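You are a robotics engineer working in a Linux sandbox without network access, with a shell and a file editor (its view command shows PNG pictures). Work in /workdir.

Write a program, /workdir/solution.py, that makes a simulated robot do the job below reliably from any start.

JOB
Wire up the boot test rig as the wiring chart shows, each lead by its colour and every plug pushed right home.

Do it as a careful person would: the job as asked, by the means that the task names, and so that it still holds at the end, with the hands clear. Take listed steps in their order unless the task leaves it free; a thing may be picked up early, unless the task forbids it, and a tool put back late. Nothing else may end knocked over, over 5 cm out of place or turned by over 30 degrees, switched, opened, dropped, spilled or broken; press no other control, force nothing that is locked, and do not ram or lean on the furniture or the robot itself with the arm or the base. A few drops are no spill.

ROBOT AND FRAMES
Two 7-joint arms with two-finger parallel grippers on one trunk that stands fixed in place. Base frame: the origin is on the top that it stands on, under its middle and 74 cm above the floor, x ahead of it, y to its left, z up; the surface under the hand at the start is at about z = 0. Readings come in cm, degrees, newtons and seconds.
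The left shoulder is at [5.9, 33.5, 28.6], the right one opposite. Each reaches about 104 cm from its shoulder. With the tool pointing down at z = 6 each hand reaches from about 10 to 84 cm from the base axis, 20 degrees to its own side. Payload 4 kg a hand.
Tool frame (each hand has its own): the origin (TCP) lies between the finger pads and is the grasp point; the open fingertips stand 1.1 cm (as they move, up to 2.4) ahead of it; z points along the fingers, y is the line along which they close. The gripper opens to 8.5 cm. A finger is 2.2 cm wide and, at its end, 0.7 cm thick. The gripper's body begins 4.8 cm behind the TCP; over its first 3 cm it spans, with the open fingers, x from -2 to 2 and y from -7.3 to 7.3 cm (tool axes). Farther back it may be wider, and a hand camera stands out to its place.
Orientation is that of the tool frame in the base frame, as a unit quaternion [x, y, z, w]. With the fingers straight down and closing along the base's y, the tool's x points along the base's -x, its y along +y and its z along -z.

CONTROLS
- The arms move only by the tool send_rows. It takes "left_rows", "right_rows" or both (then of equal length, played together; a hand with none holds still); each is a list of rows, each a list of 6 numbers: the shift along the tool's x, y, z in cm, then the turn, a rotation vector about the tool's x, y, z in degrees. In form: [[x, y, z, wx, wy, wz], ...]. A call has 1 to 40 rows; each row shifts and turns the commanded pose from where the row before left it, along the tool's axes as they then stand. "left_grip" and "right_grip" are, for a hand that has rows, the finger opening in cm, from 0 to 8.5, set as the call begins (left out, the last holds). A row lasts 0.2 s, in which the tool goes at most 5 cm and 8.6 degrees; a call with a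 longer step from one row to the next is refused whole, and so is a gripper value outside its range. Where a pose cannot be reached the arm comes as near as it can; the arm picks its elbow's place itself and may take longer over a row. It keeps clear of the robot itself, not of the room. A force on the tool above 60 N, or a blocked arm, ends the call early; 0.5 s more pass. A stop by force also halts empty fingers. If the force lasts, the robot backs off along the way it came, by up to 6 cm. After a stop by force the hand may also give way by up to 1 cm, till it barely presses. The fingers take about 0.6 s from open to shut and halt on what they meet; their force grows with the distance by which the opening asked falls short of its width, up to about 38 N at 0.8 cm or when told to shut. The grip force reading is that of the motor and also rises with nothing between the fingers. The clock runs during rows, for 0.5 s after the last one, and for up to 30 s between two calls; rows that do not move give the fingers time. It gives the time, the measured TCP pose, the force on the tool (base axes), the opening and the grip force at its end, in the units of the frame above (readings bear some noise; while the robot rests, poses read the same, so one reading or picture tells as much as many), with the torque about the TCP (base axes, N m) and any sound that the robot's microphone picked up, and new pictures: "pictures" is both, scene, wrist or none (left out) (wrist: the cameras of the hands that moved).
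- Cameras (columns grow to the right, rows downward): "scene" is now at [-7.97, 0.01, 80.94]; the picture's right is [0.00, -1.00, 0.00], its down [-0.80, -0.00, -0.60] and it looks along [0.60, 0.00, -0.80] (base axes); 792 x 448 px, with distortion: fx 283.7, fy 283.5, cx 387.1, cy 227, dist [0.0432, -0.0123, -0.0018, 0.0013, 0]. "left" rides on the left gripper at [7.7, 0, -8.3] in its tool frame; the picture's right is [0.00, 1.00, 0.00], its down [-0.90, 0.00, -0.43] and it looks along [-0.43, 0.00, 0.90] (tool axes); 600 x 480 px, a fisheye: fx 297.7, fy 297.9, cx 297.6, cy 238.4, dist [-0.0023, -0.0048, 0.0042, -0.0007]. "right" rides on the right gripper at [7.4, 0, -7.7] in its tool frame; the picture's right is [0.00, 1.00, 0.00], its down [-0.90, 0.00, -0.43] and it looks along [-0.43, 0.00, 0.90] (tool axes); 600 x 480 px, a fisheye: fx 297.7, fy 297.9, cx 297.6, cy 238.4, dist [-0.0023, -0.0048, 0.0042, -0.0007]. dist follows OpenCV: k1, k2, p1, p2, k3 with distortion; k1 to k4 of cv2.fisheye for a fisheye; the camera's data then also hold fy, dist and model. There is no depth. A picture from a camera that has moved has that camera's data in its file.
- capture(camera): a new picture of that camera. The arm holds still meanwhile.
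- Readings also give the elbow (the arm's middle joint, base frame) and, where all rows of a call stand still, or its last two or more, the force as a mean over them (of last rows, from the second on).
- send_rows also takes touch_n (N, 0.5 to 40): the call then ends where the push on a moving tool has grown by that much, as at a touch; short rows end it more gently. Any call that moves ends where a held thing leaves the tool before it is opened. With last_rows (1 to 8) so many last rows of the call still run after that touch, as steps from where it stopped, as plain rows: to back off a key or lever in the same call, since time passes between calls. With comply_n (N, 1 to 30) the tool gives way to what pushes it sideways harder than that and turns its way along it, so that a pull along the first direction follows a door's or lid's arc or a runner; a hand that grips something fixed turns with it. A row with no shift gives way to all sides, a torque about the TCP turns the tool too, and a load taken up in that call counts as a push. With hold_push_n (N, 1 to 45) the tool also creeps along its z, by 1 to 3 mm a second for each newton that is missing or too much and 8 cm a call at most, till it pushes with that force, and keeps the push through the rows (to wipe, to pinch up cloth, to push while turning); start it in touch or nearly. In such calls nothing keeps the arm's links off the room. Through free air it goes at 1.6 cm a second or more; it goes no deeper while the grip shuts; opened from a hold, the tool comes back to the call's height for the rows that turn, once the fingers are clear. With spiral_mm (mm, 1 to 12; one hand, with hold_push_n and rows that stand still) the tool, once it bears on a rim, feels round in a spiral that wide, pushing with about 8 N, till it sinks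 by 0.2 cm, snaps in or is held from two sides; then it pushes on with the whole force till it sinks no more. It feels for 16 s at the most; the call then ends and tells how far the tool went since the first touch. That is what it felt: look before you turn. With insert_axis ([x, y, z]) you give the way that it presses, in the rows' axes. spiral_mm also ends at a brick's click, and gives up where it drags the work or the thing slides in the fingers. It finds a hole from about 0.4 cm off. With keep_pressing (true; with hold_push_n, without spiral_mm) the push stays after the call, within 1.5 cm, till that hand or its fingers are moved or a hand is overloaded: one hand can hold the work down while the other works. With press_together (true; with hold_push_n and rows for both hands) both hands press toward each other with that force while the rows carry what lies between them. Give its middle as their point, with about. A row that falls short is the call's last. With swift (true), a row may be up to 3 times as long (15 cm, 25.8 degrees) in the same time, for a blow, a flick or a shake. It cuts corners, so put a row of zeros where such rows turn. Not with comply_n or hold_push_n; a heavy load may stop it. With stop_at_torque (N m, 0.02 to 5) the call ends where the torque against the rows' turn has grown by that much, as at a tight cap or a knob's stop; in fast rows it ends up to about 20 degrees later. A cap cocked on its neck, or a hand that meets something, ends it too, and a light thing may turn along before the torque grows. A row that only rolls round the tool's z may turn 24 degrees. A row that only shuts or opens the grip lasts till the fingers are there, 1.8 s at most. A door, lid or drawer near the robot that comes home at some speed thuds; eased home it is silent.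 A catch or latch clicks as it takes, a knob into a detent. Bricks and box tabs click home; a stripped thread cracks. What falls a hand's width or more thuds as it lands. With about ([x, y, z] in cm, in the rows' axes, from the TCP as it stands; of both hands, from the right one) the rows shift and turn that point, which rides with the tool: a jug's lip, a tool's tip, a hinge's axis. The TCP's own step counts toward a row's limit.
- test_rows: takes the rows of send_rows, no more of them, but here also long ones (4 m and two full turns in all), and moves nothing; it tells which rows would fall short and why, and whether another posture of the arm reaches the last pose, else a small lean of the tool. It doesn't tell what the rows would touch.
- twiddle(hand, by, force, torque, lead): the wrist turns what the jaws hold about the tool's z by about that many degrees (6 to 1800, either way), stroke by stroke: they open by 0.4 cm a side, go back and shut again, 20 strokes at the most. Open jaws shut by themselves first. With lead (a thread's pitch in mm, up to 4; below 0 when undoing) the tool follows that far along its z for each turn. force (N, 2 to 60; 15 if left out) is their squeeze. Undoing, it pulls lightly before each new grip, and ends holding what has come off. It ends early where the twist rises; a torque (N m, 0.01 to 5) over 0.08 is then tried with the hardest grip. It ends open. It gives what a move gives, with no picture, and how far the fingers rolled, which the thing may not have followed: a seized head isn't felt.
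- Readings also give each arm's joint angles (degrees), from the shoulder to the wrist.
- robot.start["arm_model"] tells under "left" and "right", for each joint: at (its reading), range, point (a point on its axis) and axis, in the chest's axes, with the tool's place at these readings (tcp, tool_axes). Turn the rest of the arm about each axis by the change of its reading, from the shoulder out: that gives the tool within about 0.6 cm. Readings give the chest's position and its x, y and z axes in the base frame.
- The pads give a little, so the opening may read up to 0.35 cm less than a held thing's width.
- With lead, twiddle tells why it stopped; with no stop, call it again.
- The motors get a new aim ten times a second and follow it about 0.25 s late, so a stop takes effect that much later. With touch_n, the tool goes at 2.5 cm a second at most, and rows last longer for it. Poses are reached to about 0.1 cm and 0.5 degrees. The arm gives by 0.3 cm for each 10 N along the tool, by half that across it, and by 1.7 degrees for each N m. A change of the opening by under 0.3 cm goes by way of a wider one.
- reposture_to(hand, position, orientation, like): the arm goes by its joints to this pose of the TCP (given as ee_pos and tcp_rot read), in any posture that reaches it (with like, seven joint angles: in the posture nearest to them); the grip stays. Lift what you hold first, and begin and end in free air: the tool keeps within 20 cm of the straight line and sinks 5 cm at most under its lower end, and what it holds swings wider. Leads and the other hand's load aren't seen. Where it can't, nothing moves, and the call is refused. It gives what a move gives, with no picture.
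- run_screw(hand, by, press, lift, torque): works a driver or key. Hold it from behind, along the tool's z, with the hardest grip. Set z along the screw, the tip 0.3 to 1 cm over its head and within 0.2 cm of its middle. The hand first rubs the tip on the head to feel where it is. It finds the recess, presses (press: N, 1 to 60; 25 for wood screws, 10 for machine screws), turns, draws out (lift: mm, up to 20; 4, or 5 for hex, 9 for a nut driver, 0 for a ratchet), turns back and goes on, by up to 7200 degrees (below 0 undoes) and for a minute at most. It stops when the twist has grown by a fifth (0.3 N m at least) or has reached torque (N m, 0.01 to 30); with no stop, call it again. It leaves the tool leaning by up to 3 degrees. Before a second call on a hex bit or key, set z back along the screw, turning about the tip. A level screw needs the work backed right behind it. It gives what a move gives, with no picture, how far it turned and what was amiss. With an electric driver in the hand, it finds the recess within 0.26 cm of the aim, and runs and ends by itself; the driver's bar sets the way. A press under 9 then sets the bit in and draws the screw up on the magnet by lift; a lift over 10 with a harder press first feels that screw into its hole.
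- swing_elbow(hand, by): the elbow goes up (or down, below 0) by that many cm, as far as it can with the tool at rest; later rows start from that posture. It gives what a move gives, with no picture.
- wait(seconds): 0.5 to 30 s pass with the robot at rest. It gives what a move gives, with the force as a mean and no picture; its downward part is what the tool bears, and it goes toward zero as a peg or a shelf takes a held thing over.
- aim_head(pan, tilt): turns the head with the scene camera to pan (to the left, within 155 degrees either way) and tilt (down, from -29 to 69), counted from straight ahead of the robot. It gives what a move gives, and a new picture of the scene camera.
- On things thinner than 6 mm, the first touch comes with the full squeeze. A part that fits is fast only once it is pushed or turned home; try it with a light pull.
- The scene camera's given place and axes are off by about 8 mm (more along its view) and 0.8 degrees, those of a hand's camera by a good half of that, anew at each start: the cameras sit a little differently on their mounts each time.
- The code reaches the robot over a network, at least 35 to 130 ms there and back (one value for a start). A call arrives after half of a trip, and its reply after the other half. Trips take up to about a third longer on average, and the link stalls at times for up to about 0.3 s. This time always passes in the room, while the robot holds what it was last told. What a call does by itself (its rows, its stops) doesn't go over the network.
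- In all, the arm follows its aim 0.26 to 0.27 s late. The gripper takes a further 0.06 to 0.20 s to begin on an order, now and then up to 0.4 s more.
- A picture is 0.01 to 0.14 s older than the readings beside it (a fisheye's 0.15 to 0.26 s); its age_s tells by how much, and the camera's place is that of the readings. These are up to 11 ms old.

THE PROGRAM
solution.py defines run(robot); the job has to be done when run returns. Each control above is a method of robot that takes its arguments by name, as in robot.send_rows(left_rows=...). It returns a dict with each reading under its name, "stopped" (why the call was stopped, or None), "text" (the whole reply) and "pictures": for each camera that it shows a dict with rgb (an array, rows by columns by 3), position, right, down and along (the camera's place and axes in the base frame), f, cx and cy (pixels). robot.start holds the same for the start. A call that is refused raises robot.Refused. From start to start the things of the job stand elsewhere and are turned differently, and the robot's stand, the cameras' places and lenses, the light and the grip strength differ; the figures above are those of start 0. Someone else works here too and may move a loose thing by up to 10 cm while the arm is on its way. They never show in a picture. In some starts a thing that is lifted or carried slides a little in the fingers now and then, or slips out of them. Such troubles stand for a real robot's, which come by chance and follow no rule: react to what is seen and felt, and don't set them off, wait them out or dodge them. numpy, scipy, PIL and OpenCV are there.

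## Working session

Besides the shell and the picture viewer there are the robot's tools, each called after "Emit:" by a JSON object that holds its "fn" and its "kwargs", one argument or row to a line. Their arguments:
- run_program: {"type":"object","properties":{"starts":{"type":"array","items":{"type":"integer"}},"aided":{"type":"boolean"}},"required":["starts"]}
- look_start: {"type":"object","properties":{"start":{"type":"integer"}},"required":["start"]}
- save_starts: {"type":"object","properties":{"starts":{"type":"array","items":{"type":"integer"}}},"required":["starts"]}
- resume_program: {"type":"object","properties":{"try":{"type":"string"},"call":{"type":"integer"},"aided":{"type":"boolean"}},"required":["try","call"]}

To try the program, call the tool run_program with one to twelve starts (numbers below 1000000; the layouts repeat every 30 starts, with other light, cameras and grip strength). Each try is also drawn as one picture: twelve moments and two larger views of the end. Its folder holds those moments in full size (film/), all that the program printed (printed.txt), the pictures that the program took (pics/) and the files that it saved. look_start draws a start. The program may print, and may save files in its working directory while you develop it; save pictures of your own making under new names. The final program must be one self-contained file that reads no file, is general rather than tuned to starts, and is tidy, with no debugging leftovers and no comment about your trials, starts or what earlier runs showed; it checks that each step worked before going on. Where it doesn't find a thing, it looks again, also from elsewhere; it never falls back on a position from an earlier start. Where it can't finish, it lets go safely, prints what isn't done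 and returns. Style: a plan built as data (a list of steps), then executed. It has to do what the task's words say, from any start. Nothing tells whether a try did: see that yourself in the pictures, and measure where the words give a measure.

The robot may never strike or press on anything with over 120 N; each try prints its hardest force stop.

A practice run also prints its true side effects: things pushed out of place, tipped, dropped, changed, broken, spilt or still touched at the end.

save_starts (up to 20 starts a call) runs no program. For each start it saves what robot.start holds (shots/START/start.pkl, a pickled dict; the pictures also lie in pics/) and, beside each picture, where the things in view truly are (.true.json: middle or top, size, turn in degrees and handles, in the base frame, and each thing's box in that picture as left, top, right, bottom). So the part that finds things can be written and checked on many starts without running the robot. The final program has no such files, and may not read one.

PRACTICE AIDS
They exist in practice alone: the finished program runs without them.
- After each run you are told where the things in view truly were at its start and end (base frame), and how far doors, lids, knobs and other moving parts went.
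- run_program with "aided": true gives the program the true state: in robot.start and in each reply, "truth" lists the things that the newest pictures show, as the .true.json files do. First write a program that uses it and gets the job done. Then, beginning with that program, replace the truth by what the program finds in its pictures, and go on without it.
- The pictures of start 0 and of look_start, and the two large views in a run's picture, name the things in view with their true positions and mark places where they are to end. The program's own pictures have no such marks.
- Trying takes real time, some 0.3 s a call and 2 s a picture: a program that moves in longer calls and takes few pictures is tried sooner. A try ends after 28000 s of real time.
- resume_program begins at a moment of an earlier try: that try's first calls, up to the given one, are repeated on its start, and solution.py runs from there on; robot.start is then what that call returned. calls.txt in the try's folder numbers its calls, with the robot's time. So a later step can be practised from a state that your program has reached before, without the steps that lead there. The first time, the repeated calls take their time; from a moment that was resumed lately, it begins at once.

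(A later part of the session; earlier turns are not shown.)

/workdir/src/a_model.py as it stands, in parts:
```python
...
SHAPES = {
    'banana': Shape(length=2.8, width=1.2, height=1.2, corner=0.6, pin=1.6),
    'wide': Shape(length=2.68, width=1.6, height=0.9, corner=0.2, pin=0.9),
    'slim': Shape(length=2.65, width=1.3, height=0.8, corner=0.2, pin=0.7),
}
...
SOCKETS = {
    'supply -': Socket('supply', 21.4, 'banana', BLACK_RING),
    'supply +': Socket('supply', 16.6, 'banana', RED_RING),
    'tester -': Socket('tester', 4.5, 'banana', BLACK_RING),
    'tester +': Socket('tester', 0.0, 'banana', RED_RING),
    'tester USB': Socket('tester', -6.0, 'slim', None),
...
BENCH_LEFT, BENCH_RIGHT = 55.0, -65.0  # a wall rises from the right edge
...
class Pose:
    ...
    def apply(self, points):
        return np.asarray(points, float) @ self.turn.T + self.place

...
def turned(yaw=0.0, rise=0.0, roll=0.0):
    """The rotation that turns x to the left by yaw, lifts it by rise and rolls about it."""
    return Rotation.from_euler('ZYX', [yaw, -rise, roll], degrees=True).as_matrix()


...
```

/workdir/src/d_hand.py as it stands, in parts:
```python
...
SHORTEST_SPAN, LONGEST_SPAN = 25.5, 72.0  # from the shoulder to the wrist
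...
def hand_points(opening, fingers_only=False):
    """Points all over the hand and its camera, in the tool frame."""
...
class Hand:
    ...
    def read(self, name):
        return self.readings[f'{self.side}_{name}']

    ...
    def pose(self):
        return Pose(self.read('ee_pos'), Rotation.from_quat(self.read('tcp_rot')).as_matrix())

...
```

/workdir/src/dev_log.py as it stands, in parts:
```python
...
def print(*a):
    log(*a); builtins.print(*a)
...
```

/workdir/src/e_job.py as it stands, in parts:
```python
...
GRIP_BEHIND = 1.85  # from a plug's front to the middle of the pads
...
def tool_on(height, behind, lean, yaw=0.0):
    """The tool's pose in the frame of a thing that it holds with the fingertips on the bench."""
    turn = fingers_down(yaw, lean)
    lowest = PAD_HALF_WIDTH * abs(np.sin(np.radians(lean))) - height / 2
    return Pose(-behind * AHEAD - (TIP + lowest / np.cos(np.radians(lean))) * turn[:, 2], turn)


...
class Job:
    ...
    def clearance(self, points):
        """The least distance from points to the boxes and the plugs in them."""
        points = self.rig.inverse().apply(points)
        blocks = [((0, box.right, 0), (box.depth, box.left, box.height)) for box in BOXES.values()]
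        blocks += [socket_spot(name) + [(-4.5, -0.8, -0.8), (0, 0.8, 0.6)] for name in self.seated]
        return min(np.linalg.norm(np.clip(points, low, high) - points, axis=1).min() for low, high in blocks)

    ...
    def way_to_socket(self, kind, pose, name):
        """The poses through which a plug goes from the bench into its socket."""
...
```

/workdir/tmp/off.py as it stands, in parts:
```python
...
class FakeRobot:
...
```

```bash
cd /workdir; cat src/c_plugs.py; cat src/dev_log.py src/dev_truth.py; cat build.sh; ls runs | tail -30
```

```text
# ------------------------------------------------------------------------------------------------
# Finding the plugs

Plug = namedtuple('Plug', 'kind pose score')
Mark = namedtuple('Mark', 'map spots cover weight')


def rod(front, back, width, height, corner):
    """The corners of a bar along x with rounded edges."""
    angles = np.radians(np.arange(11.25, 360, 22.5))
    ring = np.stack([np.cos(angles), np.sin(angles)], -1)
    ring = np.sign(ring) * (np.array([width, height]) / 2 - corner) + ring * corner
    return np.array([(x, y, z) for x in (front, back) for y, z in ring])


def plug_parts(kind):
    """A plug's body, its sleeve, its first bit of cable, and the room that its pin takes."""
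    shape = SHAPES[kind]
    sleeve_end = -shape.length - SLEEVE_LENGTH
    return [rod(0, -shape.length, shape.width, shape.height, shape.corner),
            rod(-shape.length, sleeve_end, SLEEVE_WIDTH, SLEEVE_WIDTH, SLEEVE_WIDTH / 2),
            rod(sleeve_end, sleeve_end - 1.2, CABLE_WIDTH, CABLE_WIDTH, CABLE_WIDTH / 2),
            rod(shape.pin + 0.2, 0.15, shape.width - 0.1, 0.6, 0.2)]


def patch(xs, ys):
    """Points 0.2 apart all over a level rectangle."""
    x, y = np.meshgrid(*(np.linspace(low, high, 2 + int((high - low) / 0.2)) for low, high in (xs, ys)))
    return np.stack([x.ravel(), y.ravel(), np.zeros(x.size)], -1)


def fill(image, points, value):
    hull = cv2.convexHull(np.round(np.clip(points, -2e4, 2e4) * 16).astype(np.int32))
    cv2.fillConvexPoly(image, hull, value, shift=4)


def colour_shares(rgb, visible):
    """How far each spot differs from the bench around it toward each lead's colour and toward gold."""
    weight = np.repeat(visible[..., None], 3, -1).astype(np.float32)
    nearby = cv2.blur(rgb * weight, (81, 81)) / (cv2.blur(weight, (81, 81)) + 1e-6)
    small = cv2.resize(np.where(weight, rgb, nearby), None, fx=0.25, fy=0.25, interpolation=cv2.INTER_AREA)
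    bench = cv2.medianBlur(np.round(np.clip(small, 0, 255)).astype(np.uint8), 17).astype(np.float32)
    bench = cv2.resize(cv2.blur(bench, (3, 3)), rgb.shape[1::-1])
    r, g, b = np.moveaxis((rgb + 2) / (bench + 2), -1, 0)
    red, blue = (r - g) / (r + g + b) / 0.25 - 0.15, (b - r) / (r + g + b) / 0.16 - 0.15
    grey = np.clip(1 - 2 * np.maximum(red, blue), 0, 1)
    headroom = np.clip(255 - bench, 6, 0.75 * bench + 6)
    dark = np.clip(grey * (0.8 - np.maximum(r, b)) / 0.27, 0, 1)
    glint = cv2.getStructuringElement(cv2.MORPH_ELLIPSE, (7, 7))
    return {'red': red, 'blue': blue, 'gold': (g - b) / (r + g + b) / 0.07 - 0.15,
            'black': cv2.morphologyEx(dark, cv2.MORPH_CLOSE, glint),
            'white': grey * (((rgb - bench) / headroom)[..., :2].mean(-1) - 0.2) / 0.7}


class TopView:
    """A hand camera's picture laid flat on the bench, with a map for each lead's colour."""
    STEP, LEVEL = 0.08, 0.4

    def __init__(self, view, rig, fingers, feet):
        self.eye = view.camera.place
        self.corner = np.array([rig.place[0] + 10, self.eye[1] + self.eye[2], self.LEVEL])
        extent = np.array([2 * self.eye[2], self.corner[0] - self.eye[0] + 0.9 * self.eye[2]])
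        spots = grid(self.corner, -LEFT * self.STEP, -AHEAD * self.STEP, *4 * (extent / self.STEP / 4).astype(int))
        pixels = view.project(spots)
        hand = np.zeros(view.rgb.shape[:2], np.uint8)
        fill(hand, view.project(fingers), 1)
        hidden = view.sample(pixels, cv2.dilate(hand, np.ones((7, 7), np.uint8))).astype(np.uint8)
        for box in BOXES.values():
            fill(hidden, self.cells(rig.apply([(x, y, z) for x in (-0.15, box.depth) for z in (0, box.height)
                                               for y in (box.right - 0.2, box.left + 0.2)])), 1)
        for foot in feet:
            fill(hidden, self.cells(Pose(foot, turned(rise=90)).apply(rod(0, 14, 14, 14, 7))), 1)
        across = spots[..., 1] - rig.place[1]
        visible = view.shows(pixels, 8) & (hidden == 0) & (across > BENCH_RIGHT + 4) & (across < BENCH_LEFT - 4)
        self.visible = visible.astype(np.float32)
        self.maps = {colour: np.clip(share, 0, 1) * self.visible
                     for colour, share in colour_shares(view.sample(pixels), visible).items()}

    def cells(self, points):
        """Where points show in the maps, as column and row."""
        sight = np.asarray(points, float) - self.eye
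        flat = self.eye + sight * (self.LEVEL - self.eye[2]) / np.minimum(sight[..., 2:], -1.0)
        return (self.corner - flat)[..., 1::-1] / self.STEP

    def spots(self, rows, columns):
        return self.corner - self.STEP * np.stack([rows, columns, np.zeros_like(rows)], -1)

    def read(self, image, points):
        return map_coordinates(image, np.moveaxis(self.cells(points)[..., ::-1], -1, 0), order=1)

    def blurred(self, image, by):
        return cv2.GaussianBlur(image, (0, 0), by / self.STEP)

    def distance_to(self, marked):
        return self.STEP * cv2.distanceTransform((~marked).astype(np.uint8), cv2.DIST_L2, 3)

    def usable(self, colour):
        """Where a colour's map can be trusted: in view and not under another lead."""
        others = [self.maps[other] for other in CHART if other not in (colour, 'black')]
        return self.visible * np.clip(1.2 - 1.6 * np.maximum.reduce(others), 0, 1)

    def solid(self, colour):
        """Where a lead surely shows; the shadows beside other leads don't count as black."""
        if colour != 'black':
            return self.maps[colour] > 0.5
        return (self.maps[colour] > 0.85) & (self.distance_to(self.usable(colour) < 0.5) > 0.8)

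    def outline(self, colour, kind, pose):
        """Spots on and around a plug at this pose, and how much of each the plug would cover."""
        parts = plug_parts(kind)
        if colour == 'white':  # its shaded sides and edges look like the bench
            parts[0][:, 1] *= 0.92
            parts[0][:, 2] = np.maximum(parts[0][:, 2], SHAPES[kind].height / 2 - 0.25)
        parts = [self.cells(pose.apply(part)) for part in parts]
        first = np.floor(np.concatenate(parts).min(0)) - 12
        size = (np.concatenate(parts).max(0) + 12 - first).astype(int)[::-1]
        fine, pin = np.zeros(size * 4, np.float32), np.zeros(size, np.uint8)
        for part in parts[:3]:
            fill(fine, (part - first) * 4 + 1.5, 1.0)
        fill(pin, parts[3] - first, 1)
        cover = cv2.resize(fine, tuple(size[::-1].tolist()), interpolation=cv2.INTER_AREA)
        rows, columns = np.nonzero((self.distance_to(cover > 0.5) < 0.55) & ((pin == 0) | (cover > 0.9)))
        spots = self.spots(rows + first[1], columns + first[0])
        keep = (spots - self.spots(*parts[2].mean(0)[::-1])) @ pose.turn[:, 0] > 0
        return spots[keep], self.blurred(cover, 0.08)[rows, columns][keep]

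    def marks(self, colour, kind, pose, usable):
        """What should show of a plug at this pose: its body in its colour, a banana's pin in gold."""
        spots, cover = self.outline(colour, kind, pose)
        marks = [Mark(self.maps[colour], spots, cover, self.read(usable, spots))]
        if kind == 'banana':
            flat = patch((0.6, 2.2), (-0.7, 0.7))
            outside = np.maximum(abs(flat[:, 1]) - 0.22, flat[:, 0] - SHAPES[kind].pin)
            spots = pose.apply(flat)
            marks.append(Mark(self.maps['gold'], spots, np.clip(0.5 - outside / 0.2, 0, 1),
                              4 * self.read(usable, spots)))
        return marks

    def fit(self, colour, kind, pose, usable):
        """The plug near this pose that best matches the maps; its score is 1 at best."""
        def moved(values):
            return middle @ Pose((*values[:2], 0), turned(values[2] * 30)) @ middle.inverse()

        def misses(values):
            return np.concatenate([mark.weight * (self.read(mark.map, moved(values).apply(mark.spots)) - mark.cover)
                                   for mark in marks] + [values])

        for _ in range(2):
            marks, middle = self.marks(colour, kind, pose, usable), Pose(pose.apply(-1.6 * AHEAD))
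            best = least_squares(misses, np.zeros(3), max_nfev=12)
            pose = moved(best.x) @ pose
        seen = sum(np.sum((mark.weight * mark.cover) ** 2) for mark in marks)
        return Plug(kind, pose, (seen - 2 * best.cost) / max(seen, 0.8 * np.sum(marks[0].cover ** 2)))

    def first_guess(self, colour, spot, banana):
        """The rough pose of a plug whose body shows at a spot, by its cable and its pin."""
        flat = patch((-4.8, 1.2), (-1.0, 1.0))
        plug = (flat[:, 0] < 0) & (abs(flat[:, 1]) < np.where(flat[:, 0] > -2.7, 0.7, 0.3))
        pin = (flat[:, 0] > 0.3) & (abs(flat[:, 1]) < 0.3)
        guesses = [Pose(spot, turned(yaw)) @ Pose((ahead, aside, 0)) for yaw in range(0, 360, 10)
                   for ahead in np.arange(0.4, 2.5, 0.4) for aside in (-0.25, 0, 0.25)]
        spots = np.array([guess.apply(flat) for guess in guesses])
        misses = np.sum((self.read(self.maps[colour], spots) - plug) ** 2, -1)
        misses -= 3 * banana * self.read(self.maps['gold'], spots[:, pin]).sum(-1)
        return guesses[np.argmin(misses)].shifted(-UP * self.LEVEL)

    def loose_plugs(self, colour, kinds, seats):
        """A colour's plugs on the bench, clearest first, each as its fit for every one of kinds."""
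        usable = self.usable(colour)
        for seat in seats:
            fill(usable, self.cells(seat.apply(rod(0, -4.0, 2.0, 1.4, 0.5))), 0.0)
        thick = self.blurred(self.maps[colour] * usable, 0.4)
        found = []
        while len(found) < 6 and thick.max() > 0.55:
            row, column = np.unravel_index(np.argmax(thick), thick.shape)
            cv2.circle(thick, (int(column), int(row)), round(1.8 / self.STEP), 0.0, -1)
            guess = self.first_guess(colour, self.spots(row, column), 'banana' in kinds)
            fits = {kind: self.fit(colour, kind, guess.shifted(UP * SHAPES[kind].height / 2), usable) for kind in kinds}
            found.append((max(fits.values(), key=lambda fit: fit.score), fits))
        plugs, taken = [], []
        for best, fits in sorted(found, key=lambda entry: -entry[0].score):
            middle = best.pose.apply(-1.6 * AHEAD)
            repeated = any(np.all(abs(other.apply(middle) + 2 * AHEAD)[:2] < (3.5, 0.9)) for other in taken)
            front_in_view = self.read(self.visible, best.pose.apply([-0.2 * AHEAD, 0.4 * AHEAD])).mean()
            if best.score > 1 - 0.3 * front_in_view and not repeated:
                plugs.append(fits)
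                taken.append(best.pose.inverse())
        return plugs

    def plug_in(self, colour, kind, seat):
        """The plug that sticks in a socket, however far, or None."""
        usable, fits = self.usable(colour), []
        for gap in np.arange(-0.3, SHAPES[kind].pin + 0.3, 0.1):
            for aside in (-0.15, 0.0, 0.15):
                pose = seat @ Pose((-gap, aside, 0))
                spots, cover = self.outline(colour, kind, pose)
                weight = self.read(usable, spots) ** 2
                miss = np.sum(weight * (self.read(self.maps[colour], spots) - cover) ** 2)
                seen = np.sum(weight * cover ** 2)
                fits.append(Plug(kind, seat @ Pose(-gap * AHEAD), (seen - miss) / max(seen, 0.25 * np.sum(cover ** 2))))
        best = max(fits, key=lambda fit: fit.score)
        return best if best.score > 0.6 and best.pose.distance(seat) < SHAPES[kind].pin + 0.1 else None

    def cable_poses(self, colour):
        """Poses along the thin stretches of a lead, taken to lie on the bench, x along the cable."""
        smooth = self.blurred(self.maps[colour], 0.2)
        thin = self.distance_to(self.blurred(self.maps[colour], 0.4) > 0.68) > 1.3
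        ridge = smooth * (thin & self.solid(colour) & (self.distance_to(self.visible < 0.5) > 1.0))
        down, across = np.gradient(smooth)
        slopes = [self.blurred(product, 0.5) for product in (across * across - down * down, -2 * across * down)]
        poses = []
        while ridge.max() > 0.4:
            row, column = np.unravel_index(np.argmax(ridge), ridge.shape)
            cv2.circle(ridge, (int(column), int(row)), round(0.9 / self.STEP), 0.0, -1)
            yaw = np.degrees(np.arctan2(slopes[1][row, column], slopes[0][row, column])) / 2
            spot = self.spots(row, column)
            poses.append(Pose(spot + (self.eye - spot) * (CABLE_WIDTH / 2 - self.LEVEL) / self.eye[2], turned(yaw)))
        return poses




# ---- development logging (not part of the final program)
import pickle, time as _time, traceback
np.set_printoptions(suppress=True, precision=2, linewidth=200)
import builtins
_LOG = open('log.txt', 'w', buffering=1)
def log(*a): builtins.print(*a, file=_LOG)
def print(*a):
    log(*a); builtins.print(*a)
FRONT = {'banana': 1.0, 'wide': 1.33, 'slim': 1.43}
COUNT = [0, 0]
LAST = {}
_send = Hand.send
def _true(truth, colour=None):
    out = []
    for t in truth or []:
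        w = t['name'].split()
        if w[-1] == 'plug' and colour in (None, w[0]):
            turn = turned(t['yaw'] + 90)
            out.append((w[0], w[1], Pose(np.array(t['centre']) + turn[:, 0] * FRONT[w[1]], turn), t))
    return out
def send(self, rows, grip=None, **options):
    reply = _send(self, rows, grip, **options)
    COUNT[1] += 1
    if options.get('pictures'):
        COUNT[0] += 1
        p = reply['pictures'][self.side]
        p['truth'] = LAST['truth'] = reply.get('truth'); p['n'] = COUNT[0]
        pickle.dump(dict(pic=p, side=self.side, tool=(self.pose.place, self.pose.turn), width=self.read('grip_width'), time=reply['time'],
                         mount=self.mount and (self.mount.place, self.mount.turn), rig=JOB.rig and (JOB.rig.place, JOB.rig.turn), seated=set(JOB.seated)), open(f'snap_{COUNT[0]:03d}.pkl', 'wb'))
    P = self.pose
    note = ''
    if JOB.rig and self.side == 'right' and self.read('elbow')[1] < JOB.rig.place[1] + BENCH_RIGHT + 9: note += f' ELBOW {self.read("elbow")}'
    if reply['stopped']: note += ' STOP ' + reply['stopped'][:70]
    if reply.get('heard'): note += f' HEARD {reply["heard"]}'
    if 'hold_push_n' in options: note += ' TEXT ' + reply['text'][:260].replace('\n', ' | ')
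    if options.get('pictures'): note += f' SNAP {COUNT[0]}'
    log(f'      . {reply["time"]:6.1f} {self.side[0]} n{len(rows)} {P.place} yaw {(P.yaw % 360) - 180:.0f} w {self.read("grip_width")} F {np.array(self.read("force"))} q {np.round(self.read("joint angles")).astype(int)}{note}')
    return reply
Hand.send = send
def _wrap(cls, name, show=None):
    inner = getattr(cls, name)
    def outer(self, *args, **kw):
        log(f'   > {name}', *[a for a in args if isinstance(a, (str, float, bool))], *[f'{k}={v}' for k, v in kw.items() if isinstance(v, (str, float, bool))], getattr(self, 'side', ''))
        t0 = _time.process_time()
        out = inner(self, *args, **kw)
        if show: show(self, args, out)
        if _time.process_time() - t0 > 5: log(f'   < {name} cpu {_time.process_time() - t0:.1f}')
        return out
    setattr(cls, name, outer)
def _err(colour, plug):
    T = sorted(_true(LAST.get('truth'), colour), key=lambda t: t[2].distance(plug.pose))
    if not T: return ''
    e = T[0][2].inverse() @ plug.pose
    return f'true {T[0][1]} err {e.place} {e.yaw:.1f} tilt {T[0][3].get("tilt")}'
def _plugs(self, args, out):
    for name, plug in out.items():
        log(f'     plug {name} {plug.kind} {plug.pose.place} {plug.pose.yaw:.0f} score {plug.score:.2f}', _err(LEAD_OF[name], plug))
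def _in(self, args, out):
    log('     in socket', args[0], out and (round(out.score, 2), round(out.pose.distance(args[2]), 2), _err(args[0], out)))
_wrap(Job, 'loose_plugs', _plugs)
_wrap(TopView, 'plug_in', _in)
_wrap(Job, 'survey', lambda self, args, out: log('     rig', self.rig.place, self.rig.yaw))
_wrap(Job, 'socket_order', lambda self, args, out: log('     order', out))
_wrap(Job, 'take', lambda self, args, out: log('     took', out, 'aim', args[1].place))
for _name in ('connect', 'push_home', 'lay_aside', 'push_again', 'shift', 'inspect', 'steady', 'overview', 'scan'): _wrap(Job, _name)
_wrap(Hand, 'park')
_init = Job.__init__
def init(self, robot):
    global JOB
    JOB = self
    _init(self, robot)
Job.__init__ = init
import pickle
np.set_printoptions(suppress=True, precision=2)
FRONT = {'banana': 1.0, 'wide': 1.33, 'slim': 1.43}
COUNT = [0]
_send = Hand.send
def send(self, rows, grip=None, **options):
    reply = _send(self, rows, grip, **options)
    if options.get('pictures'):
        COUNT[0] += 1
        p = reply['pictures'][self.side]
        p['truth'] = reply.get('truth'); p['n'] = COUNT[0]
        pickle.dump(dict(pic=p, side=self.side, tool=(self.pose.place, self.pose.turn), width=self.read('grip_width'), time=reply['time'],
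                         mount=self.mount and (self.mount.place, self.mount.turn), rig=JOB.rig and (JOB.rig.place, JOB.rig.turn), seated=dict(JOB.seated)), open(f'snap_{COUNT[0]:03d}.pkl', 'wb'))
    if abs(self.read('elbow')[1]) > 47: print('ELBOW', self.side, self.read('elbow'))
    return reply
Hand.send = send
def true_plugs(truth, colour=None):
    out = []
    for t in truth:
        w = t['name'].split()
        if w[-1] == 'plug' and colour in (None, w[0]):
            turn = turned(t['yaw'] + 90)
            out.append(Plug(w[0], w[1], Pose(np.array(t['centre']) + turn[:, 0] * FRONT[w[1]], turn), t))
    return out
def truth(self, view, colour, near):
    return sorted(true_plugs(view.picture['truth'], colour), key=lambda p: np.linalg.norm(p.pose.place - near))
Job.truth = truth
def note(self, view, plug, hand, held):
    est = hand.pose @ held
    t = self.truth(view, plug.colour, est.place)[0]
    print('   in hand', view.picture['n'], 'true-est', t.pose.place - est.place, round(t.pose.yaw - est.yaw), t.score['tilt'], 'w', hand.read('grip_width'))
Job.note = note
def run(robot):
    global JOB
    JOB = job = Job(robot)
    job.make_room()
    job.survey()
    hand = job.working
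    r = robot.test_rows(**{hand.side + '_rows': hand.rows([Pose((30, 0, 5), fingers_down(170, 10))], 4)}); print(r)
    r = robot.test_rows(**{hand.side + '_rows': hand.rows([Pose((30, 0, 5), fingers_down(10, 10))], 4)}); print(r)
    job.overview(job.rig.place[1] + 14)
    for colour in ('white', 'blue', 'red', 'black'):
        for k in range(2):
            names = [n for n in CHART[colour] if n not in job.seated]
            try:
                view = job.overview(job.rig.place[1] + np.mean([SOCKETS[n].y for n in CHART[colour]]))
                plugs = [p for p in true_plugs(view.picture['truth'], colour) if p.pose.place[2] < 3]
                print('SEEN', view.picture['n'], [(p.score['centre'], p.score['yaw'] + 90, p.score['tilt'], p.score['foot_top_z']) for p in plugs])
                plugs.sort(key=lambda p: -p.pose.place[1])
                if colour in ('red', 'black'):
                    pairs = list(zip(plugs, names))
                else:
                    pairs = [(p, n) for p in plugs for n in names if SOCKETS[n].kind == p.kind]
                if pairs:
                    job.connect(*min(pairs, key=lambda pn: pn[0].pose.distance(job.seat(pn[1])) + 100 * (job.grasp_for(*pn) is None)))
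            except Setback as e:
                print('SETBACK', e)
                job.working.grip(3); job.working.move(job.working.pose.shifted(UP * 10))
    job.overview(job.rig.place[1] + 10)
    job.overview(job.rig.place[1] - 20)
    job.park(job.working)
#!/bin/bash
cd /workdir
cat src/a_model.py src/b_rig.py src/c_plugs.py src/d_hand.py src/e_job.py > solution.py
if [ "$1" = dev ]; then cat src/dev_log.py >> solution.py; fi
if [ -n "$2" ]; then cat $2 >> solution.py; fi
python -c "import ast;ast.parse(open('solution.py').read())" && wc -l solution.py
025_start100
025_start101
025_start102
025_start103
025_start104
025_start105
025_start106
025_start107
025_start108
025_start109
025_start110
025_start111
026_start67
026_start70
026_start72
026_start81
026_start86
026_start92
027_start112
027_start113
027_start114
027_start115
027_start116
027_start117
027_start118
027_start119
027_start120
027_start121
027_start122
027_start123
```

```bash
cd /workdir; cat runs/027_start116/printed.txt | head -80; echo ----; cat runs/026_start86/printed.txt | head -60; ls runs/027_start116 runs/026_start86 | head -40; ls runs | grep -E 'start(26|56|86|116)$'
```

```text
Plug white into charger 5V: its plug lay out of reach
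Plug white into meter IN: its plug lay out of reach
Plug white into meter IN: its plug lay out of reach
Plug white into meter IN: its plug lay out of reach
Grip the plug for meter IN: the fingers didn't get a square hold (they closed to 1.61 cm)
Plug white into meter IN: the left arm was stopped in row 2 (left hand): the held thing left the tool; the commanded pose is now the measured one
Plug white into meter IN: the fingers couldn't get at its plug
Plug white into charger 5V: its plug lay out of reach
Plug white into meter IN: its plug lay out of reach
Plug white into meter IN: the fingers couldn't get at its plug
Plug white into meter IN: its plug lay out of reach
Plug white into meter IN: its plug lay out of reach
Plug white into meter IN: the fingers couldn't get at its plug
Plug white into charger 5V: its plug lay out of reach
Plug white into charger 5V: its plug lay out of reach
Plug white into charger 5V: its plug lay out of reach
Plug white into charger 5V: its plug lay out of reach
Plug white into charger 5V: the fingers couldn't get at its plug
Plug white into meter IN: its plug is nowhere to be seen
Not done: blue in tester USB, white in charger 5V
----
FAULT off aim supply +
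Plug red into supply +: its plug didn't snap in
FAULT off aim supply -
Plug black into supply -: its plug didn't snap in
Plug blue into tester USB: FAULT dropped at 4
Plug blue into tester USB: its plug lay out of reach
Plug blue into meter OUT: FAULT dropped at 3
Plug white into charger 5V: its plug lay out of reach
Plug white into charger 5V: FAULT dropped at 5
Plug white into charger 5V: its plug lay out of reach
Plug white into charger 5V: its plug lay out of reach
Plug white into meter IN: its plug lay out of reach
Plug white into meter IN: its plug lay out of reach
Plug white into meter IN: FAULT dropped at 3
Plug white into meter IN: its plug lay out of reach
Plug white into meter IN: its plug lay out of reach
Plug white into meter IN: its plug lay out of reach
Plug white into meter IN: the fingers couldn't get at its plug
Plug white into meter IN: its plug lay out of reach
All eight plugs are home.
runs/026_start86:
calls.txt
film
film.png
log.txt
pics
printed.txt
snap_001.pkl
snap_002.pkl
snap_003.pkl
snap_004.pkl
snap_005.pkl
snap_006.pkl
snap_007.pkl
snap_008.pkl
snap_009.pkl
snap_010.pkl
snap_011.pkl
snap_012.pkl
snap_013.pkl
snap_014.pkl
snap_015.pkl
snap_016.pkl
snap_017.pkl
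snap_018.pkl
snap_019.pkl
snap_020.pkl
snap_021.pkl
snap_022.pkl
snap_023.pkl
snap_024.pkl
snap_025.pkl
snap_026.pkl
snap_027.pkl
snap_028.pkl
snap_029.pkl
snap_030.pkl
snap_031.pkl
snap_032.pkl
snap_033.pkl
016_start56
019_start86
023_start86
026_start86
027_start116
```

Emit:
{"fn": "look_start", "kwargs": {
  "start": 116
}}

```text
time: 0.0
left_ee_pos: [36.86, 7.5, 36.44]
left_tcp_rot: [0.0, 1.0, -0.001, 0.0]
left_force: [0.5, -0.2, -0.7]
left_torque: [0.01, 0.02, -0.01]
left_grip_width: 8.5
left_grasp_force: 0.0
left_joint angles: [27.4, 12.7, -15.5, 82.1, 3.3, 85.7, 137.3]
left_elbow: [13.98, 29.57, 69.49]
right_ee_pos: [44.63, -31.04, 28.59]
right_tcp_rot: [0.001, 1.0, 0.0, 0.0]
right_force: [-0.1, -0.2, -0.1]
right_torque: [0.0, 0.03, -0.03]
right_grip_width: 8.55
right_grasp_force: 0.2
right_joint angles: [-48.3, 40.1, -90.2, 95.1, 40.2, 86.2, 134.8]
right_elbow: [22.87, -53.53, 61.44]
chest position: [0.0, -0.0, 28.56]
chest axes: [[1.0, -0.0002, 0.0], [0.0002, 1.0, 0.0], [0.0, 0.0, 1.0]]
head pan, tilt: [14.6, 56.5]
pictures: runs/028_start116/pics/000_scene.png, runs/028_start116/pics/000_right.png, runs/028_start116/pics/000_left.png
```

View /workdir/runs/028_start116/pics/000_scene.png

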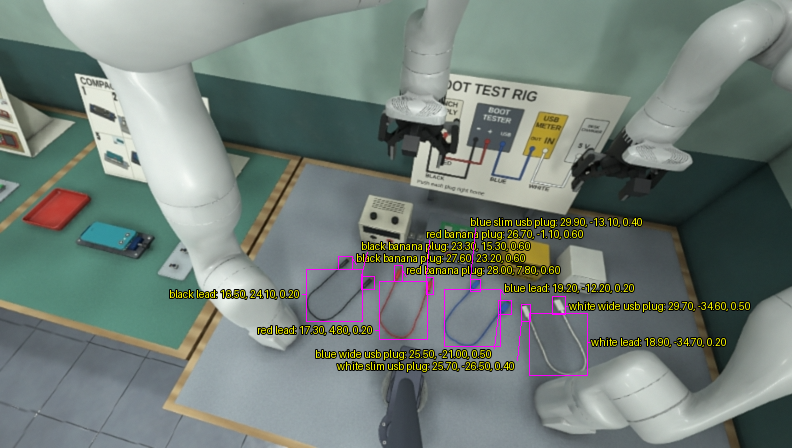

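```bash
cd /workdir; cat tmp/off.py tmp/t11.py tmp/t13.py tmp/stat.sh tmp/ed.py; ls shots | head -40; grep -v '^      \.' runs/026_start86/log.txt | head -80
```

```text
import pickle,sys,glob,time
for f in ('a_model','b_rig','c_plugs','d_hand','e_job'): exec(open(f'src/{f}.py').read())
np.set_printoptions(precision=2,suppress=True,linewidth=200)
class FakeRobot:
    start=pickle.load(open('shots/0/start.pkl','rb'))
    class Refused(Exception): pass
def job_at(f):
    d=pickle.load(open(f,'rb'))
    job=Job(FakeRobot()); job.rig=Pose(*d['rig']); job.seated=set(d['seated'])
    v=View(d['pic'],Pose(*d['mount'])); tool=Pose(*d['tool'])
    top=TopView(v,job.rig,tool.apply(hand_points(d['width'],True)),job.feet)
    return job,top
exec(open('tmp/off.py').read())
rigs={}
for s in range(30):
    st=pickle.load(open(f'shots/{s}/start.pkl','rb'))
    rigs[s]=rough_rig(View(st['pictures']['scene'])).place
pickle.dump(rigs,open('tmp/rigs.pkl','wb'))
for s,r in rigs.items(): print(s,r[:2],end='; ')
print()
def fmap(rigplace,name,seated,yaw=0):
    job=Job(FakeRobot()); job.rig=Pose(rigplace); job.seated=set(seated)
    kind=SOCKETS[name].kind; y0=job.seat(name).place[1]
    print(name,'rig',rigplace,'socket y',round(y0,1),'yaw',yaw)
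    for x in np.arange(rigplace[0]-2,19,-2):
        row=''
        for y in np.arange(y0+20,y0-21,-2):
            g=job.plugging_grasps(kind,Pose((x,y,SHAPES[kind].height/2),turned(yaw)),name)
            sides={a.hand.side[0] for a in g}
            row+=' '+('B' if len(sides)==2 else sides.pop() if sides else '.')
        print(f'{x:5.1f}',row)
fmap((35.02,-4.5,0),'meter IN',['meter OUT','charger 5V'])
fmap((35.02,-4.5,0),'charger 5V',[])
fmap((34.96,10.5,0),'supply -',['supply +'])
exec(open('tmp/off.py').read())
job,top=job_at(sys.argv[1]); name=sys.argv[2]; colour=LEAD_OF[name]
plug=job.loose_plugs(top,colour)[name]; pose=plug.pose; print(pose.place,pose.yaw)
shape=SHAPES[plug.kind]
anchors = job.taken_seats(CHART[colour])
rear = pose @ Pose(-4 * AHEAD)
cable = sorted((spot for spot in top.cable_poses(colour) if all(spot.distance(a) > 12 for a in anchors)), key=rear.distance)
holds = [(pose @ Pose(-GRIP_BEHIND * AHEAD), shape.width, shape.height)]+[(spot, CABLE_WIDTH, CABLE_WIDTH) for spot in cable]
for spot,w,h in holds:
    r=[(lean,yaw,g.hand.side[0],round(float(s),1)) for lean in SHIFT_LEANS for yaw in (0,180) for s,g in job.grasps(tool_on(h,0,lean,yaw),[spot],w)]
    print(spot.place,round(spot.yaw),job.crowding(top,colour,[spot],w+.4)[0],r[:6])
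print([(tuple(p.place[:2].round().tolist()),round(p.yaw)) for p in islice(job.clear_places(top,name,pose),30)])
cd /workdir; rm -f tmp/top_*.png
A=("$@"); [ ${#A[@]} = 0 ] && A=(runs/008_start1 runs/014* runs/015*)
printf '%s/snap*\n' "${A[@]}" | xargs -P2 -I{} sh -c 'python tmp/tp.py "{}" > tmp/o_$(echo "{}" | cut -d/ -f2).txt'
cat $(for a in "${A[@]}"; do echo tmp/o_$(basename $a).txt; done) > tmp/o.txt
grep -E 'FALSE|KIND|MISSED' tmp/o.txt
python - <<'PY'
import re,numpy as np,collections
np.set_printoptions(precision=2,suppress=True)
by=collections.defaultdict(list)
for l in open('/workdir/tmp/o.txt'):
    m=re.match(r"(\S+) (\d+) ok (\w+) (\w+) (\{.*\}) \[(.*?)\] (\S+) h(\d+) a(\d+)",l)
    if m:
        sc=eval(m[5]); e=list(map(float,m[6].split())); mg=sc[m[4]]-max([v for k,v in sc.items() if k!=m[4]] or [0])
        by[m[3],m[4]].append([sc[m[4]],mg,*e,float(m[7])])
for k,v in sorted(by.items()):
    v=np.array(v); print(k,len(v),*[f'{n} {np.percentile(v[:,i],[0,5,50,95,100])}' for i,n in enumerate(['score','margin','x','y','yaw'])])
PY
def edit(p,pairs):
    s=open(p).read()
    for a,b in pairs:
        if isinstance(a,tuple):
            i=s.index(a[0]); j=s.index(a[1],i); s=s[:i]+b+s[j:]
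        else:
            assert s.count(a)==1,(s.count(a),a); s=s.replace(a,b)
    open(p,'w').write(s)
0
1
10
11
12
13
14
15
16
17
18
19
2
20
21
22
23
24
25
26
27
28
29
3
4
5
6
7
8
9
   > park right
   > park left
   > survey 
   > park left
     rig [35.01 -4.45  0.04] -0.0803569831783011
   > scan 
   > overview -32.452886662389254 
   > loose_plugs black 
   > loose_plugs red 
   > loose_plugs blue 
     plug tester USB slim [ 31.17 -13.64   0.4 ] -28 score 0.99 true slim err [-0.06  0.17  0.  ] 1.6 tilt 90
     plug meter OUT wide [ 26.65 -21.48   0.45] -30 score 0.98 true wide err [-0.04  0.07 -0.05] 0.0 tilt 90
   > loose_plugs white 
     plug charger 5V wide [ 31.1  -33.84   0.45] 25 score 0.97 true wide err [ 0.26  0.1  -0.05] 0.1 tilt 90
     plug meter IN slim [ 27.5  -25.57   0.4 ] 25 score 0.91 true slim err [0.59 0.09 0.  ] 0.1 tilt 90
   > overview -7.452886662389252 
   > loose_plugs black 
     plug supply - banana [24.28 14.77  0.6 ] -29 score 0.89 true banana err [ 0.11 -0.01  0.  ] -0.9 tilt 90
   > loose_plugs red 
     plug tester + banana [27.72 -1.17  0.6 ] -8 score 0.98 true banana err [0.02 0.07 0.  ] -0.4 tilt 90
     plug supply + banana [29.05  7.72  0.6 ] -8 score 0.96 true banana err [0.05 0.07 0.  ] 0.1 tilt 90
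   > loose_plugs blue 
     plug tester USB slim [ 31.21 -13.7    0.4 ] -30 score 0.99 true slim err [0.   0.14 0.  ] 0.3 tilt 90
     plug meter OUT wide [ 26.76 -21.54   0.45] -31 score 0.99 true wide err [ 0.08  0.07 -0.05] -0.9 tilt 90
   > loose_plugs white 
     plug meter IN slim [ 27.09 -25.75   0.4 ] 27 score 0.97 true slim err [0.15 0.09 0.  ] 1.6 tilt 90
   > overview 17.547113337610746 
   > park right
   > loose_plugs black 
     plug tester - banana [24.13 14.87  0.6 ] -30 score 0.97 true banana err [-0.06  0.01  0.  ] -1.5 tilt 90
     plug supply - banana [28.38 22.8   0.6 ] -28 score 0.95 true banana err [-0.12  0.01  0.  ] -0.4 tilt 90
   > loose_plugs red 
     plug supply + banana [28.91  7.67  0.6 ] -9 score 0.95 true banana err [-0.08 -0.01  0.  ] -0.5 tilt 90
     plug tester + banana [27.6  -1.22  0.6 ] -9 score 0.90 true banana err [-0.09  0.01  0.  ] -1.5 tilt 90
   > loose_plugs blue 
   > loose_plugs white 
   > socket_order 
     order ['supply +', 'tester +', 'tester -', 'supply -', 'tester USB', 'meter OUT', 'charger 5V', 'meter IN']
   > connect supply + 
   > overview 9.051650545100248 
   > loose_plugs red 
     plug supply + banana [29.02  7.75  0.6 ] -8 score 0.98 true banana err [0.02 0.09 0.  ] -0.4 tilt 90
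     plug tester + banana [27.72 -1.14  0.6 ] -9 score 0.96 true banana err [0.02 0.1  0.  ] -0.8 tilt 90
   > take 1.2 
     took True aim [26.97  8.03  2.49]
FAULT off aim supply +
   > push_home supply + was_in=False 
   > lay_aside supply + 
Plug red into supply +: its plug didn't snap in
   > steady 
   > connect supply + 
   > overview 15.0705895090532 
   > loose_plugs red 
     plug tester + banana [27.78 -1.7   0.6 ] -34 score 0.96 true banana err [-0.05  0.15  0.  ] -0.8 tilt 90
     plug supply + banana [28.98 12.26  0.6 ] -1 score 0.96 true banana err [0.08 0.08 0.  ] -0.3 tilt 90
   > plug_in red banana 
     in socket red None
   > park left
   > take 1.2 
     took True aim [26.97 12.27  2.49]
   > push_home supply + was_in=False 
   > connect tester + 
   > overview -2.5237805170837087 
   > loose_plugs red 
     plug tester + banana [27.82 -1.77  0.6 ] -27 score 0.99 true banana err [-0.01  0.09  0.  ] -0.5 tilt 90
   > take 1.2 
     took True aim [26.02 -0.84  2.49]
   > push_home tester + was_in=False 
   > connect tester - 
   > overview 10.419904401692623 
   > loose_plugs black 
     plug tester - banana [24.26 14.88  0.6 ] -29 score 0.98 true banana err [0.05 0.08 0.  ] -0.7 tilt 90
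     plug supply - banana [28.54 22.78  0.6 ] -28 score 0.94 true banana err [0.03 0.07 0.  ] 0.4 tilt 90
   > take 1.2 
     took True aim [22.59 15.82  2.4 ]
   > push_home tester - was_in=False 
   > connect supply - 
   > overview 21.029545326287348 
   > park right
   > loose_plugs black 
```

```bash
cd /workdir; cat > tmp/t20.py <<'E'
exec(open('tmp/off.py').read())
job=Job(FakeRobot()); job.rig=Pose((35.01,-4.45,0.04))
print(job.hands[0].wrist, job.hands[0].shoulder)
def parts(self,poses,wall):
    wrists = np.array([pose.apply(self.wrist) for pose in poses])
    arms = np.linspace(wrists, np.append(wrists[1:], wrists[-1:], 0), 5) - self.shoulder
    spans = np.linalg.norm(arms, axis=-1)
    headings = (np.array([pose.yaw - 180 for pose in poses]) * self.outward + 90) % 360 - 90
    inward = np.degrees(np.arctan2(arms[0, :, 1] * self.outward, arms[0, :, 0])) - headings
    tilt = max(np.degrees(pose.turn[1, 2]) for pose in poses)
    elbow = self.shoulder[1] + 0.4 * arms[0, :, 1].min() - 0.5 * max(0.0, inward.max() + 8) - max(0.0, tilt)
    other_arm = np.linalg.norm((wrists - self.shoulder * (1, -1, 1))[:, :2], axis=1)
    return np.array([spans.min() - SHORTEST_SPAN, LONGEST_SPAN - spans.max(), other_arm.min() - 19.5,
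               (42 - inward.max()) / 4, 170 - headings.max(), elbow - wall - 9 if self.outward < 0 else 9])
for name,pl,yaw in (('meter IN',(26.95,-25.85,.4),25),('charger 5V',(30.9,-34.0,.45),25)):
    kind=SOCKETS[name].kind; sh=SHAPES[kind]
    way=job.way_to_socket(kind,Pose(pl,turned(yaw)),name)
    print(name,[tuple(w.place.round(1)) for w in way])
    for lean in (17,11,8,5,2,-1,-4,-8,-12):
        tool=tool_on(sh.height,GRIP_BEHIND,lean); poses=[w@tool for w in way]
        body=hand_points(sh.width+1)
        print(lean,'clear',np.array([job.clearance(p.apply(body)) for p in poses]),*[ (h.side[0],parts(h,poses,job.rig.place[1]+BENCH_RIGHT)) for h in job.hands])
E
python tmp/t20.py; python tmp/t11.py
```

```text
[ -0.    -0.   -30.95] [ 5.9  33.52 28.57]
meter IN [(np.float64(27.0), np.float64(-25.8), np.float64(0.4)), (np.float64(27.0), np.float64(-25.8), np.float64(4.0)), (np.float64(27.0), np.float64(-25.8), np.float64(7.5)), (np.float64(30.2), np.float64(-26.1), np.float64(7.5)), (np.float64(33.5), np.float64(-26.4), np.float64(7.5)), (np.float64(33.9), np.float64(-26.4), np.float64(5.0)), (np.float64(35.0), np.float64(-26.4), np.float64(5.0))]
17 clear [7.4  7.84 7.89 5.07 2.23 1.83 0.73] ('l', array([ 37.13,   6.  ,  -8.57,  28.92, 145.  ,   9.  ])) ('r', array([-13.89,  51.24,  42.5 ,   7.89, 170.  ,  11.75]))
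11 clear [6.53 7.4  7.75 5.03 2.18 1.75 0.65] ('l', array([ 38.21,   6.7 ,  -5.22,  28.18, 145.  ,   9.  ])) ('r', array([-10.47,  48.02,  43.47,   8.5 , 170.  ,  16.01]))
8 clear [6.11 7.19 7.56 5.02 2.18 1.51 0.41] ('l', array([ 38.59,   7.01,  -3.51,  27.82, 145.  ,   9.  ])) ('r', array([ -8.78,  46.42,  44.03,   8.71, 170.  ,  17.97]))
5 clear [5.71 6.92 7.35 4.91 2.18 1.29 0.19] ('l', array([ 38.29,   6.68,  -1.8 ,  27.46, 145.  ,   9.  ])) ('r', array([ -7.09,  44.82,  44.14,   8.89, 170.  ,  19.87]))
2 clear [5.34 6.48 7.12 4.66 2.19 1.08 0.  ] ('l', array([ 38.03,   6.01,  -0.08,  27.11, 145.  ,   9.  ])) ('r', array([ -5.41,  43.24,  43.87,   9.03, 170.  ,  21.71]))
-1 clear [4.82 6.06 6.91 4.43 2.18 0.88 0.  ] ('l', array([ 37.8 ,   5.31,   1.63,  26.77, 145.  ,   9.  ])) ('r', array([ -3.74,  41.66,  43.65,   9.15, 170.  ,  23.09]))
-4 clear [4.24 5.64 6.73 4.23 2.08 0.66 0.  ] ('l', array([ 37.63,   4.57,   3.35,  26.43, 145.  ,   9.  ])) ('r', array([ -2.06,  40.07,  43.48,   9.25, 170.  ,  23.3 ]))
-8 clear [3.46 5.07 6.47 3.96 1.93 0.34 0.  ] ('l', array([ 37.45,   3.56,   5.65,  25.99, 145.  ,   9.  ])) ('r', array([  0.16,  37.97,  43.32,   9.36, 170.  ,  23.53]))
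-12 clear [2.67 4.49 6.22 3.68 1.73 0.02 0.  ] ('l', array([ 37.35,   2.51,   7.93,  25.58, 145.  ,   9.  ])) ('r', array([  2.35,  35.89,  43.25,   9.46, 170.  ,  23.72]))
charger 5V [(np.float64(30.9), np.float64(-34.0), np.float64(0.4)), (np.float64(30.5), np.float64(-34.0), np.float64(4.0)), (np.float64(30.2), np.float64(-34.0), np.float64(7.5)), (np.float64(31.8), np.float64(-36.2), np.float64(7.5)), (np.float64(33.3), np.float64(-38.4), np.float64(7.5)), (np.float64(33.7), np.float64(-38.4), np.float64(5.0)), (np.float64(35.0), np.float64(-38.4), np.float64(5.0))]
17 clear [3.7  4.18 4.57 3.5  2.41 2.01 0.71] ('l', array([ 48.43,  -2.53,  -4.67,  29.57, 145.  ,   9.  ])) ('r', array([ -9.49,  51.9 ,  54.21,  -1.02, 170.  ,  -9.33]))
11 clear [2.87 3.73 4.54 3.46 2.37 1.97 0.67] ('l', array([ 47.75,  -3.49,  -2.15,  28.94, 145.  ,   9.  ])) ('r', array([ -6.84,  48.6 ,  53.47,   0.99, 170.  ,  -2.67]))
8 clear [2.44 3.5  4.53 3.46 2.37 1.97 0.67] ('l', array([ 47.45,  -4.01,  -0.77,  28.63, 145.  ,   9.  ])) ('r', array([ -5.44,  46.96,  53.15,   1.79, 170.  ,   0.18]))
5 clear [2.01 3.27 4.54 3.46 2.37 1.77 0.67] ('l', array([ 47.19,  -4.56,   0.67,  28.32, 145.  ,   9.  ])) ('r', array([ -4.  ,  45.34,  52.86,   2.49, 170.  ,   2.83]))
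2 clear [1.58 3.   4.49 3.47 2.39 1.52 0.55] ('l', array([ 46.96,  -5.13,   2.15,  28.01, 145.  ,   9.  ])) ('r', array([ -2.54,  43.73,  52.62,   3.09, 170.  ,   5.3 ]))
-1 clear [1.17 2.75 4.32 3.44 2.4  1.29 0.4 ] ('l', array([ 46.77,  -5.73,   3.66,  27.71, 145.  ,   9.  ])) ('r', array([ -1.06,  42.12,  52.41,   3.62, 170.  ,   7.2 ]))
-4 clear [0.79 2.52 4.19 3.4  2.36 1.1  0.25] ('l', array([ 46.62,  -6.36,   5.2 ,  27.42, 145.  ,   9.  ])) ('r', array([  0.45,  40.51,  52.25,   4.08, 170.  ,   8.12]))
-8 clear [0.36 2.2  4.01 3.34 2.3  0.83 0.04] ('l', array([ 46.47,  -7.24,   7.29,  27.03, 145.  ,   9.  ])) ('r', array([  2.48,  38.38,  52.09,   4.6 , 170.  ,   9.16]))
-12 clear [0.07 1.88 3.82 3.21 2.23 0.57 0.  ] ('l', array([ 46.39,  -8.14,   9.4 ,  26.66, 145.  ,   9.  ])) ('r', array([  4.51,  36.29,  52.01,   5.04, 170.  ,  10.04]))
0 [45.75  0.5 ]; 1 [45.5  1. ]; 2 [34.5 -3.5]; 3 [44.75  1.5 ]; 4 [45.25  1.5 ]; 5 [47.25  0.25]; 6 [40.   -5.75]; 7 [39.75 -4.  ]; 8 [40.75 -3.5 ]; 9 [40.25  5.25]; 10 [36. 11.]; 11 [45.5  -4.25]; 12 [47.5  1. ]; 13 [47.    4.75]; 14 [43.5  6.5]; 15 [41.   -8.75]; 16 [47.75 -5.75]; 17 [33.75  1.5 ]; 18 [45.75  0.5 ]; 19 [40.   -4.25]; 20 [44.75  1.5 ]; 21 [46.75  1.  ]; 22 [42.75  0.75]; 23 [39.75  6.5 ]; 24 [46.5  1.5]; 25 [47.   -3.25]; 26 [36.5 -5.5]; 27 [39.25  1.5 ]; 28 [39.  -4.5]; 29 [45.    5.75]; 
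meter IN rig (35.02, -4.5, 0) socket y -26.4 yaw 0
 33.0  l l l l l . . . . . . . . . . . . . . . .
 31.0  l l l l l l . . . . . . . . . . . . . . .
 29.0  l l l l l l l l l . . . . . . . . . . . .
 27.0  l l l l l l l l . . . . . . . . . . . . .
 25.0  l l l l l l l . . . . . . . . . . . . . .
 23.0  l l l l l l . . . . . . . . . . . . . . .
 21.0  l l l l l . . . . . . . . . . . . . . . .
 19.0  l l l l . . . . . . . . . . . . . . . . .
charger 5V rig (35.02, -4.5, 0) socket y -38.5 yaw 0
 33.0  r r r r r r r r r r r r r r r r . . . . .
 31.0  r r r r . . . . . . . . r r r r . . . . .
 29.0  r r . . . . . . . . . . . . r . . . . . .
 27.0  . . . . . . . . . . . . . . . . . . . . .
 25.0  . . . . . . . . . . . . . . . . . . . . .
 23.0  . . . . . . . . . . . . . . . . . . . . .
 21.0  . . . . . . . . . . . . . . . . . . . . .
 19.0  . . . . . . . . . . . . . . . . . . . . .
supply - rig (34.96, 10.5, 0) socket y 31.9 yaw 0
 33.0  . . . . . . . . . . . . . . . . r r r r r
 31.0  . . . . . . . . . . . . . . . r r r r r r
 29.0  . . . . . . . . . . . . . . . r r r r r r
 27.0  . . . . . . . . . . . . . . . . . r r r r
 25.0  . . . . . . . . . . . . . . . . . . . r r
 23.0  . . . . . . . . . . . . . . . . . . . . .
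 21.0  . . . . . . . . . . . . . . . . . . . . .
```

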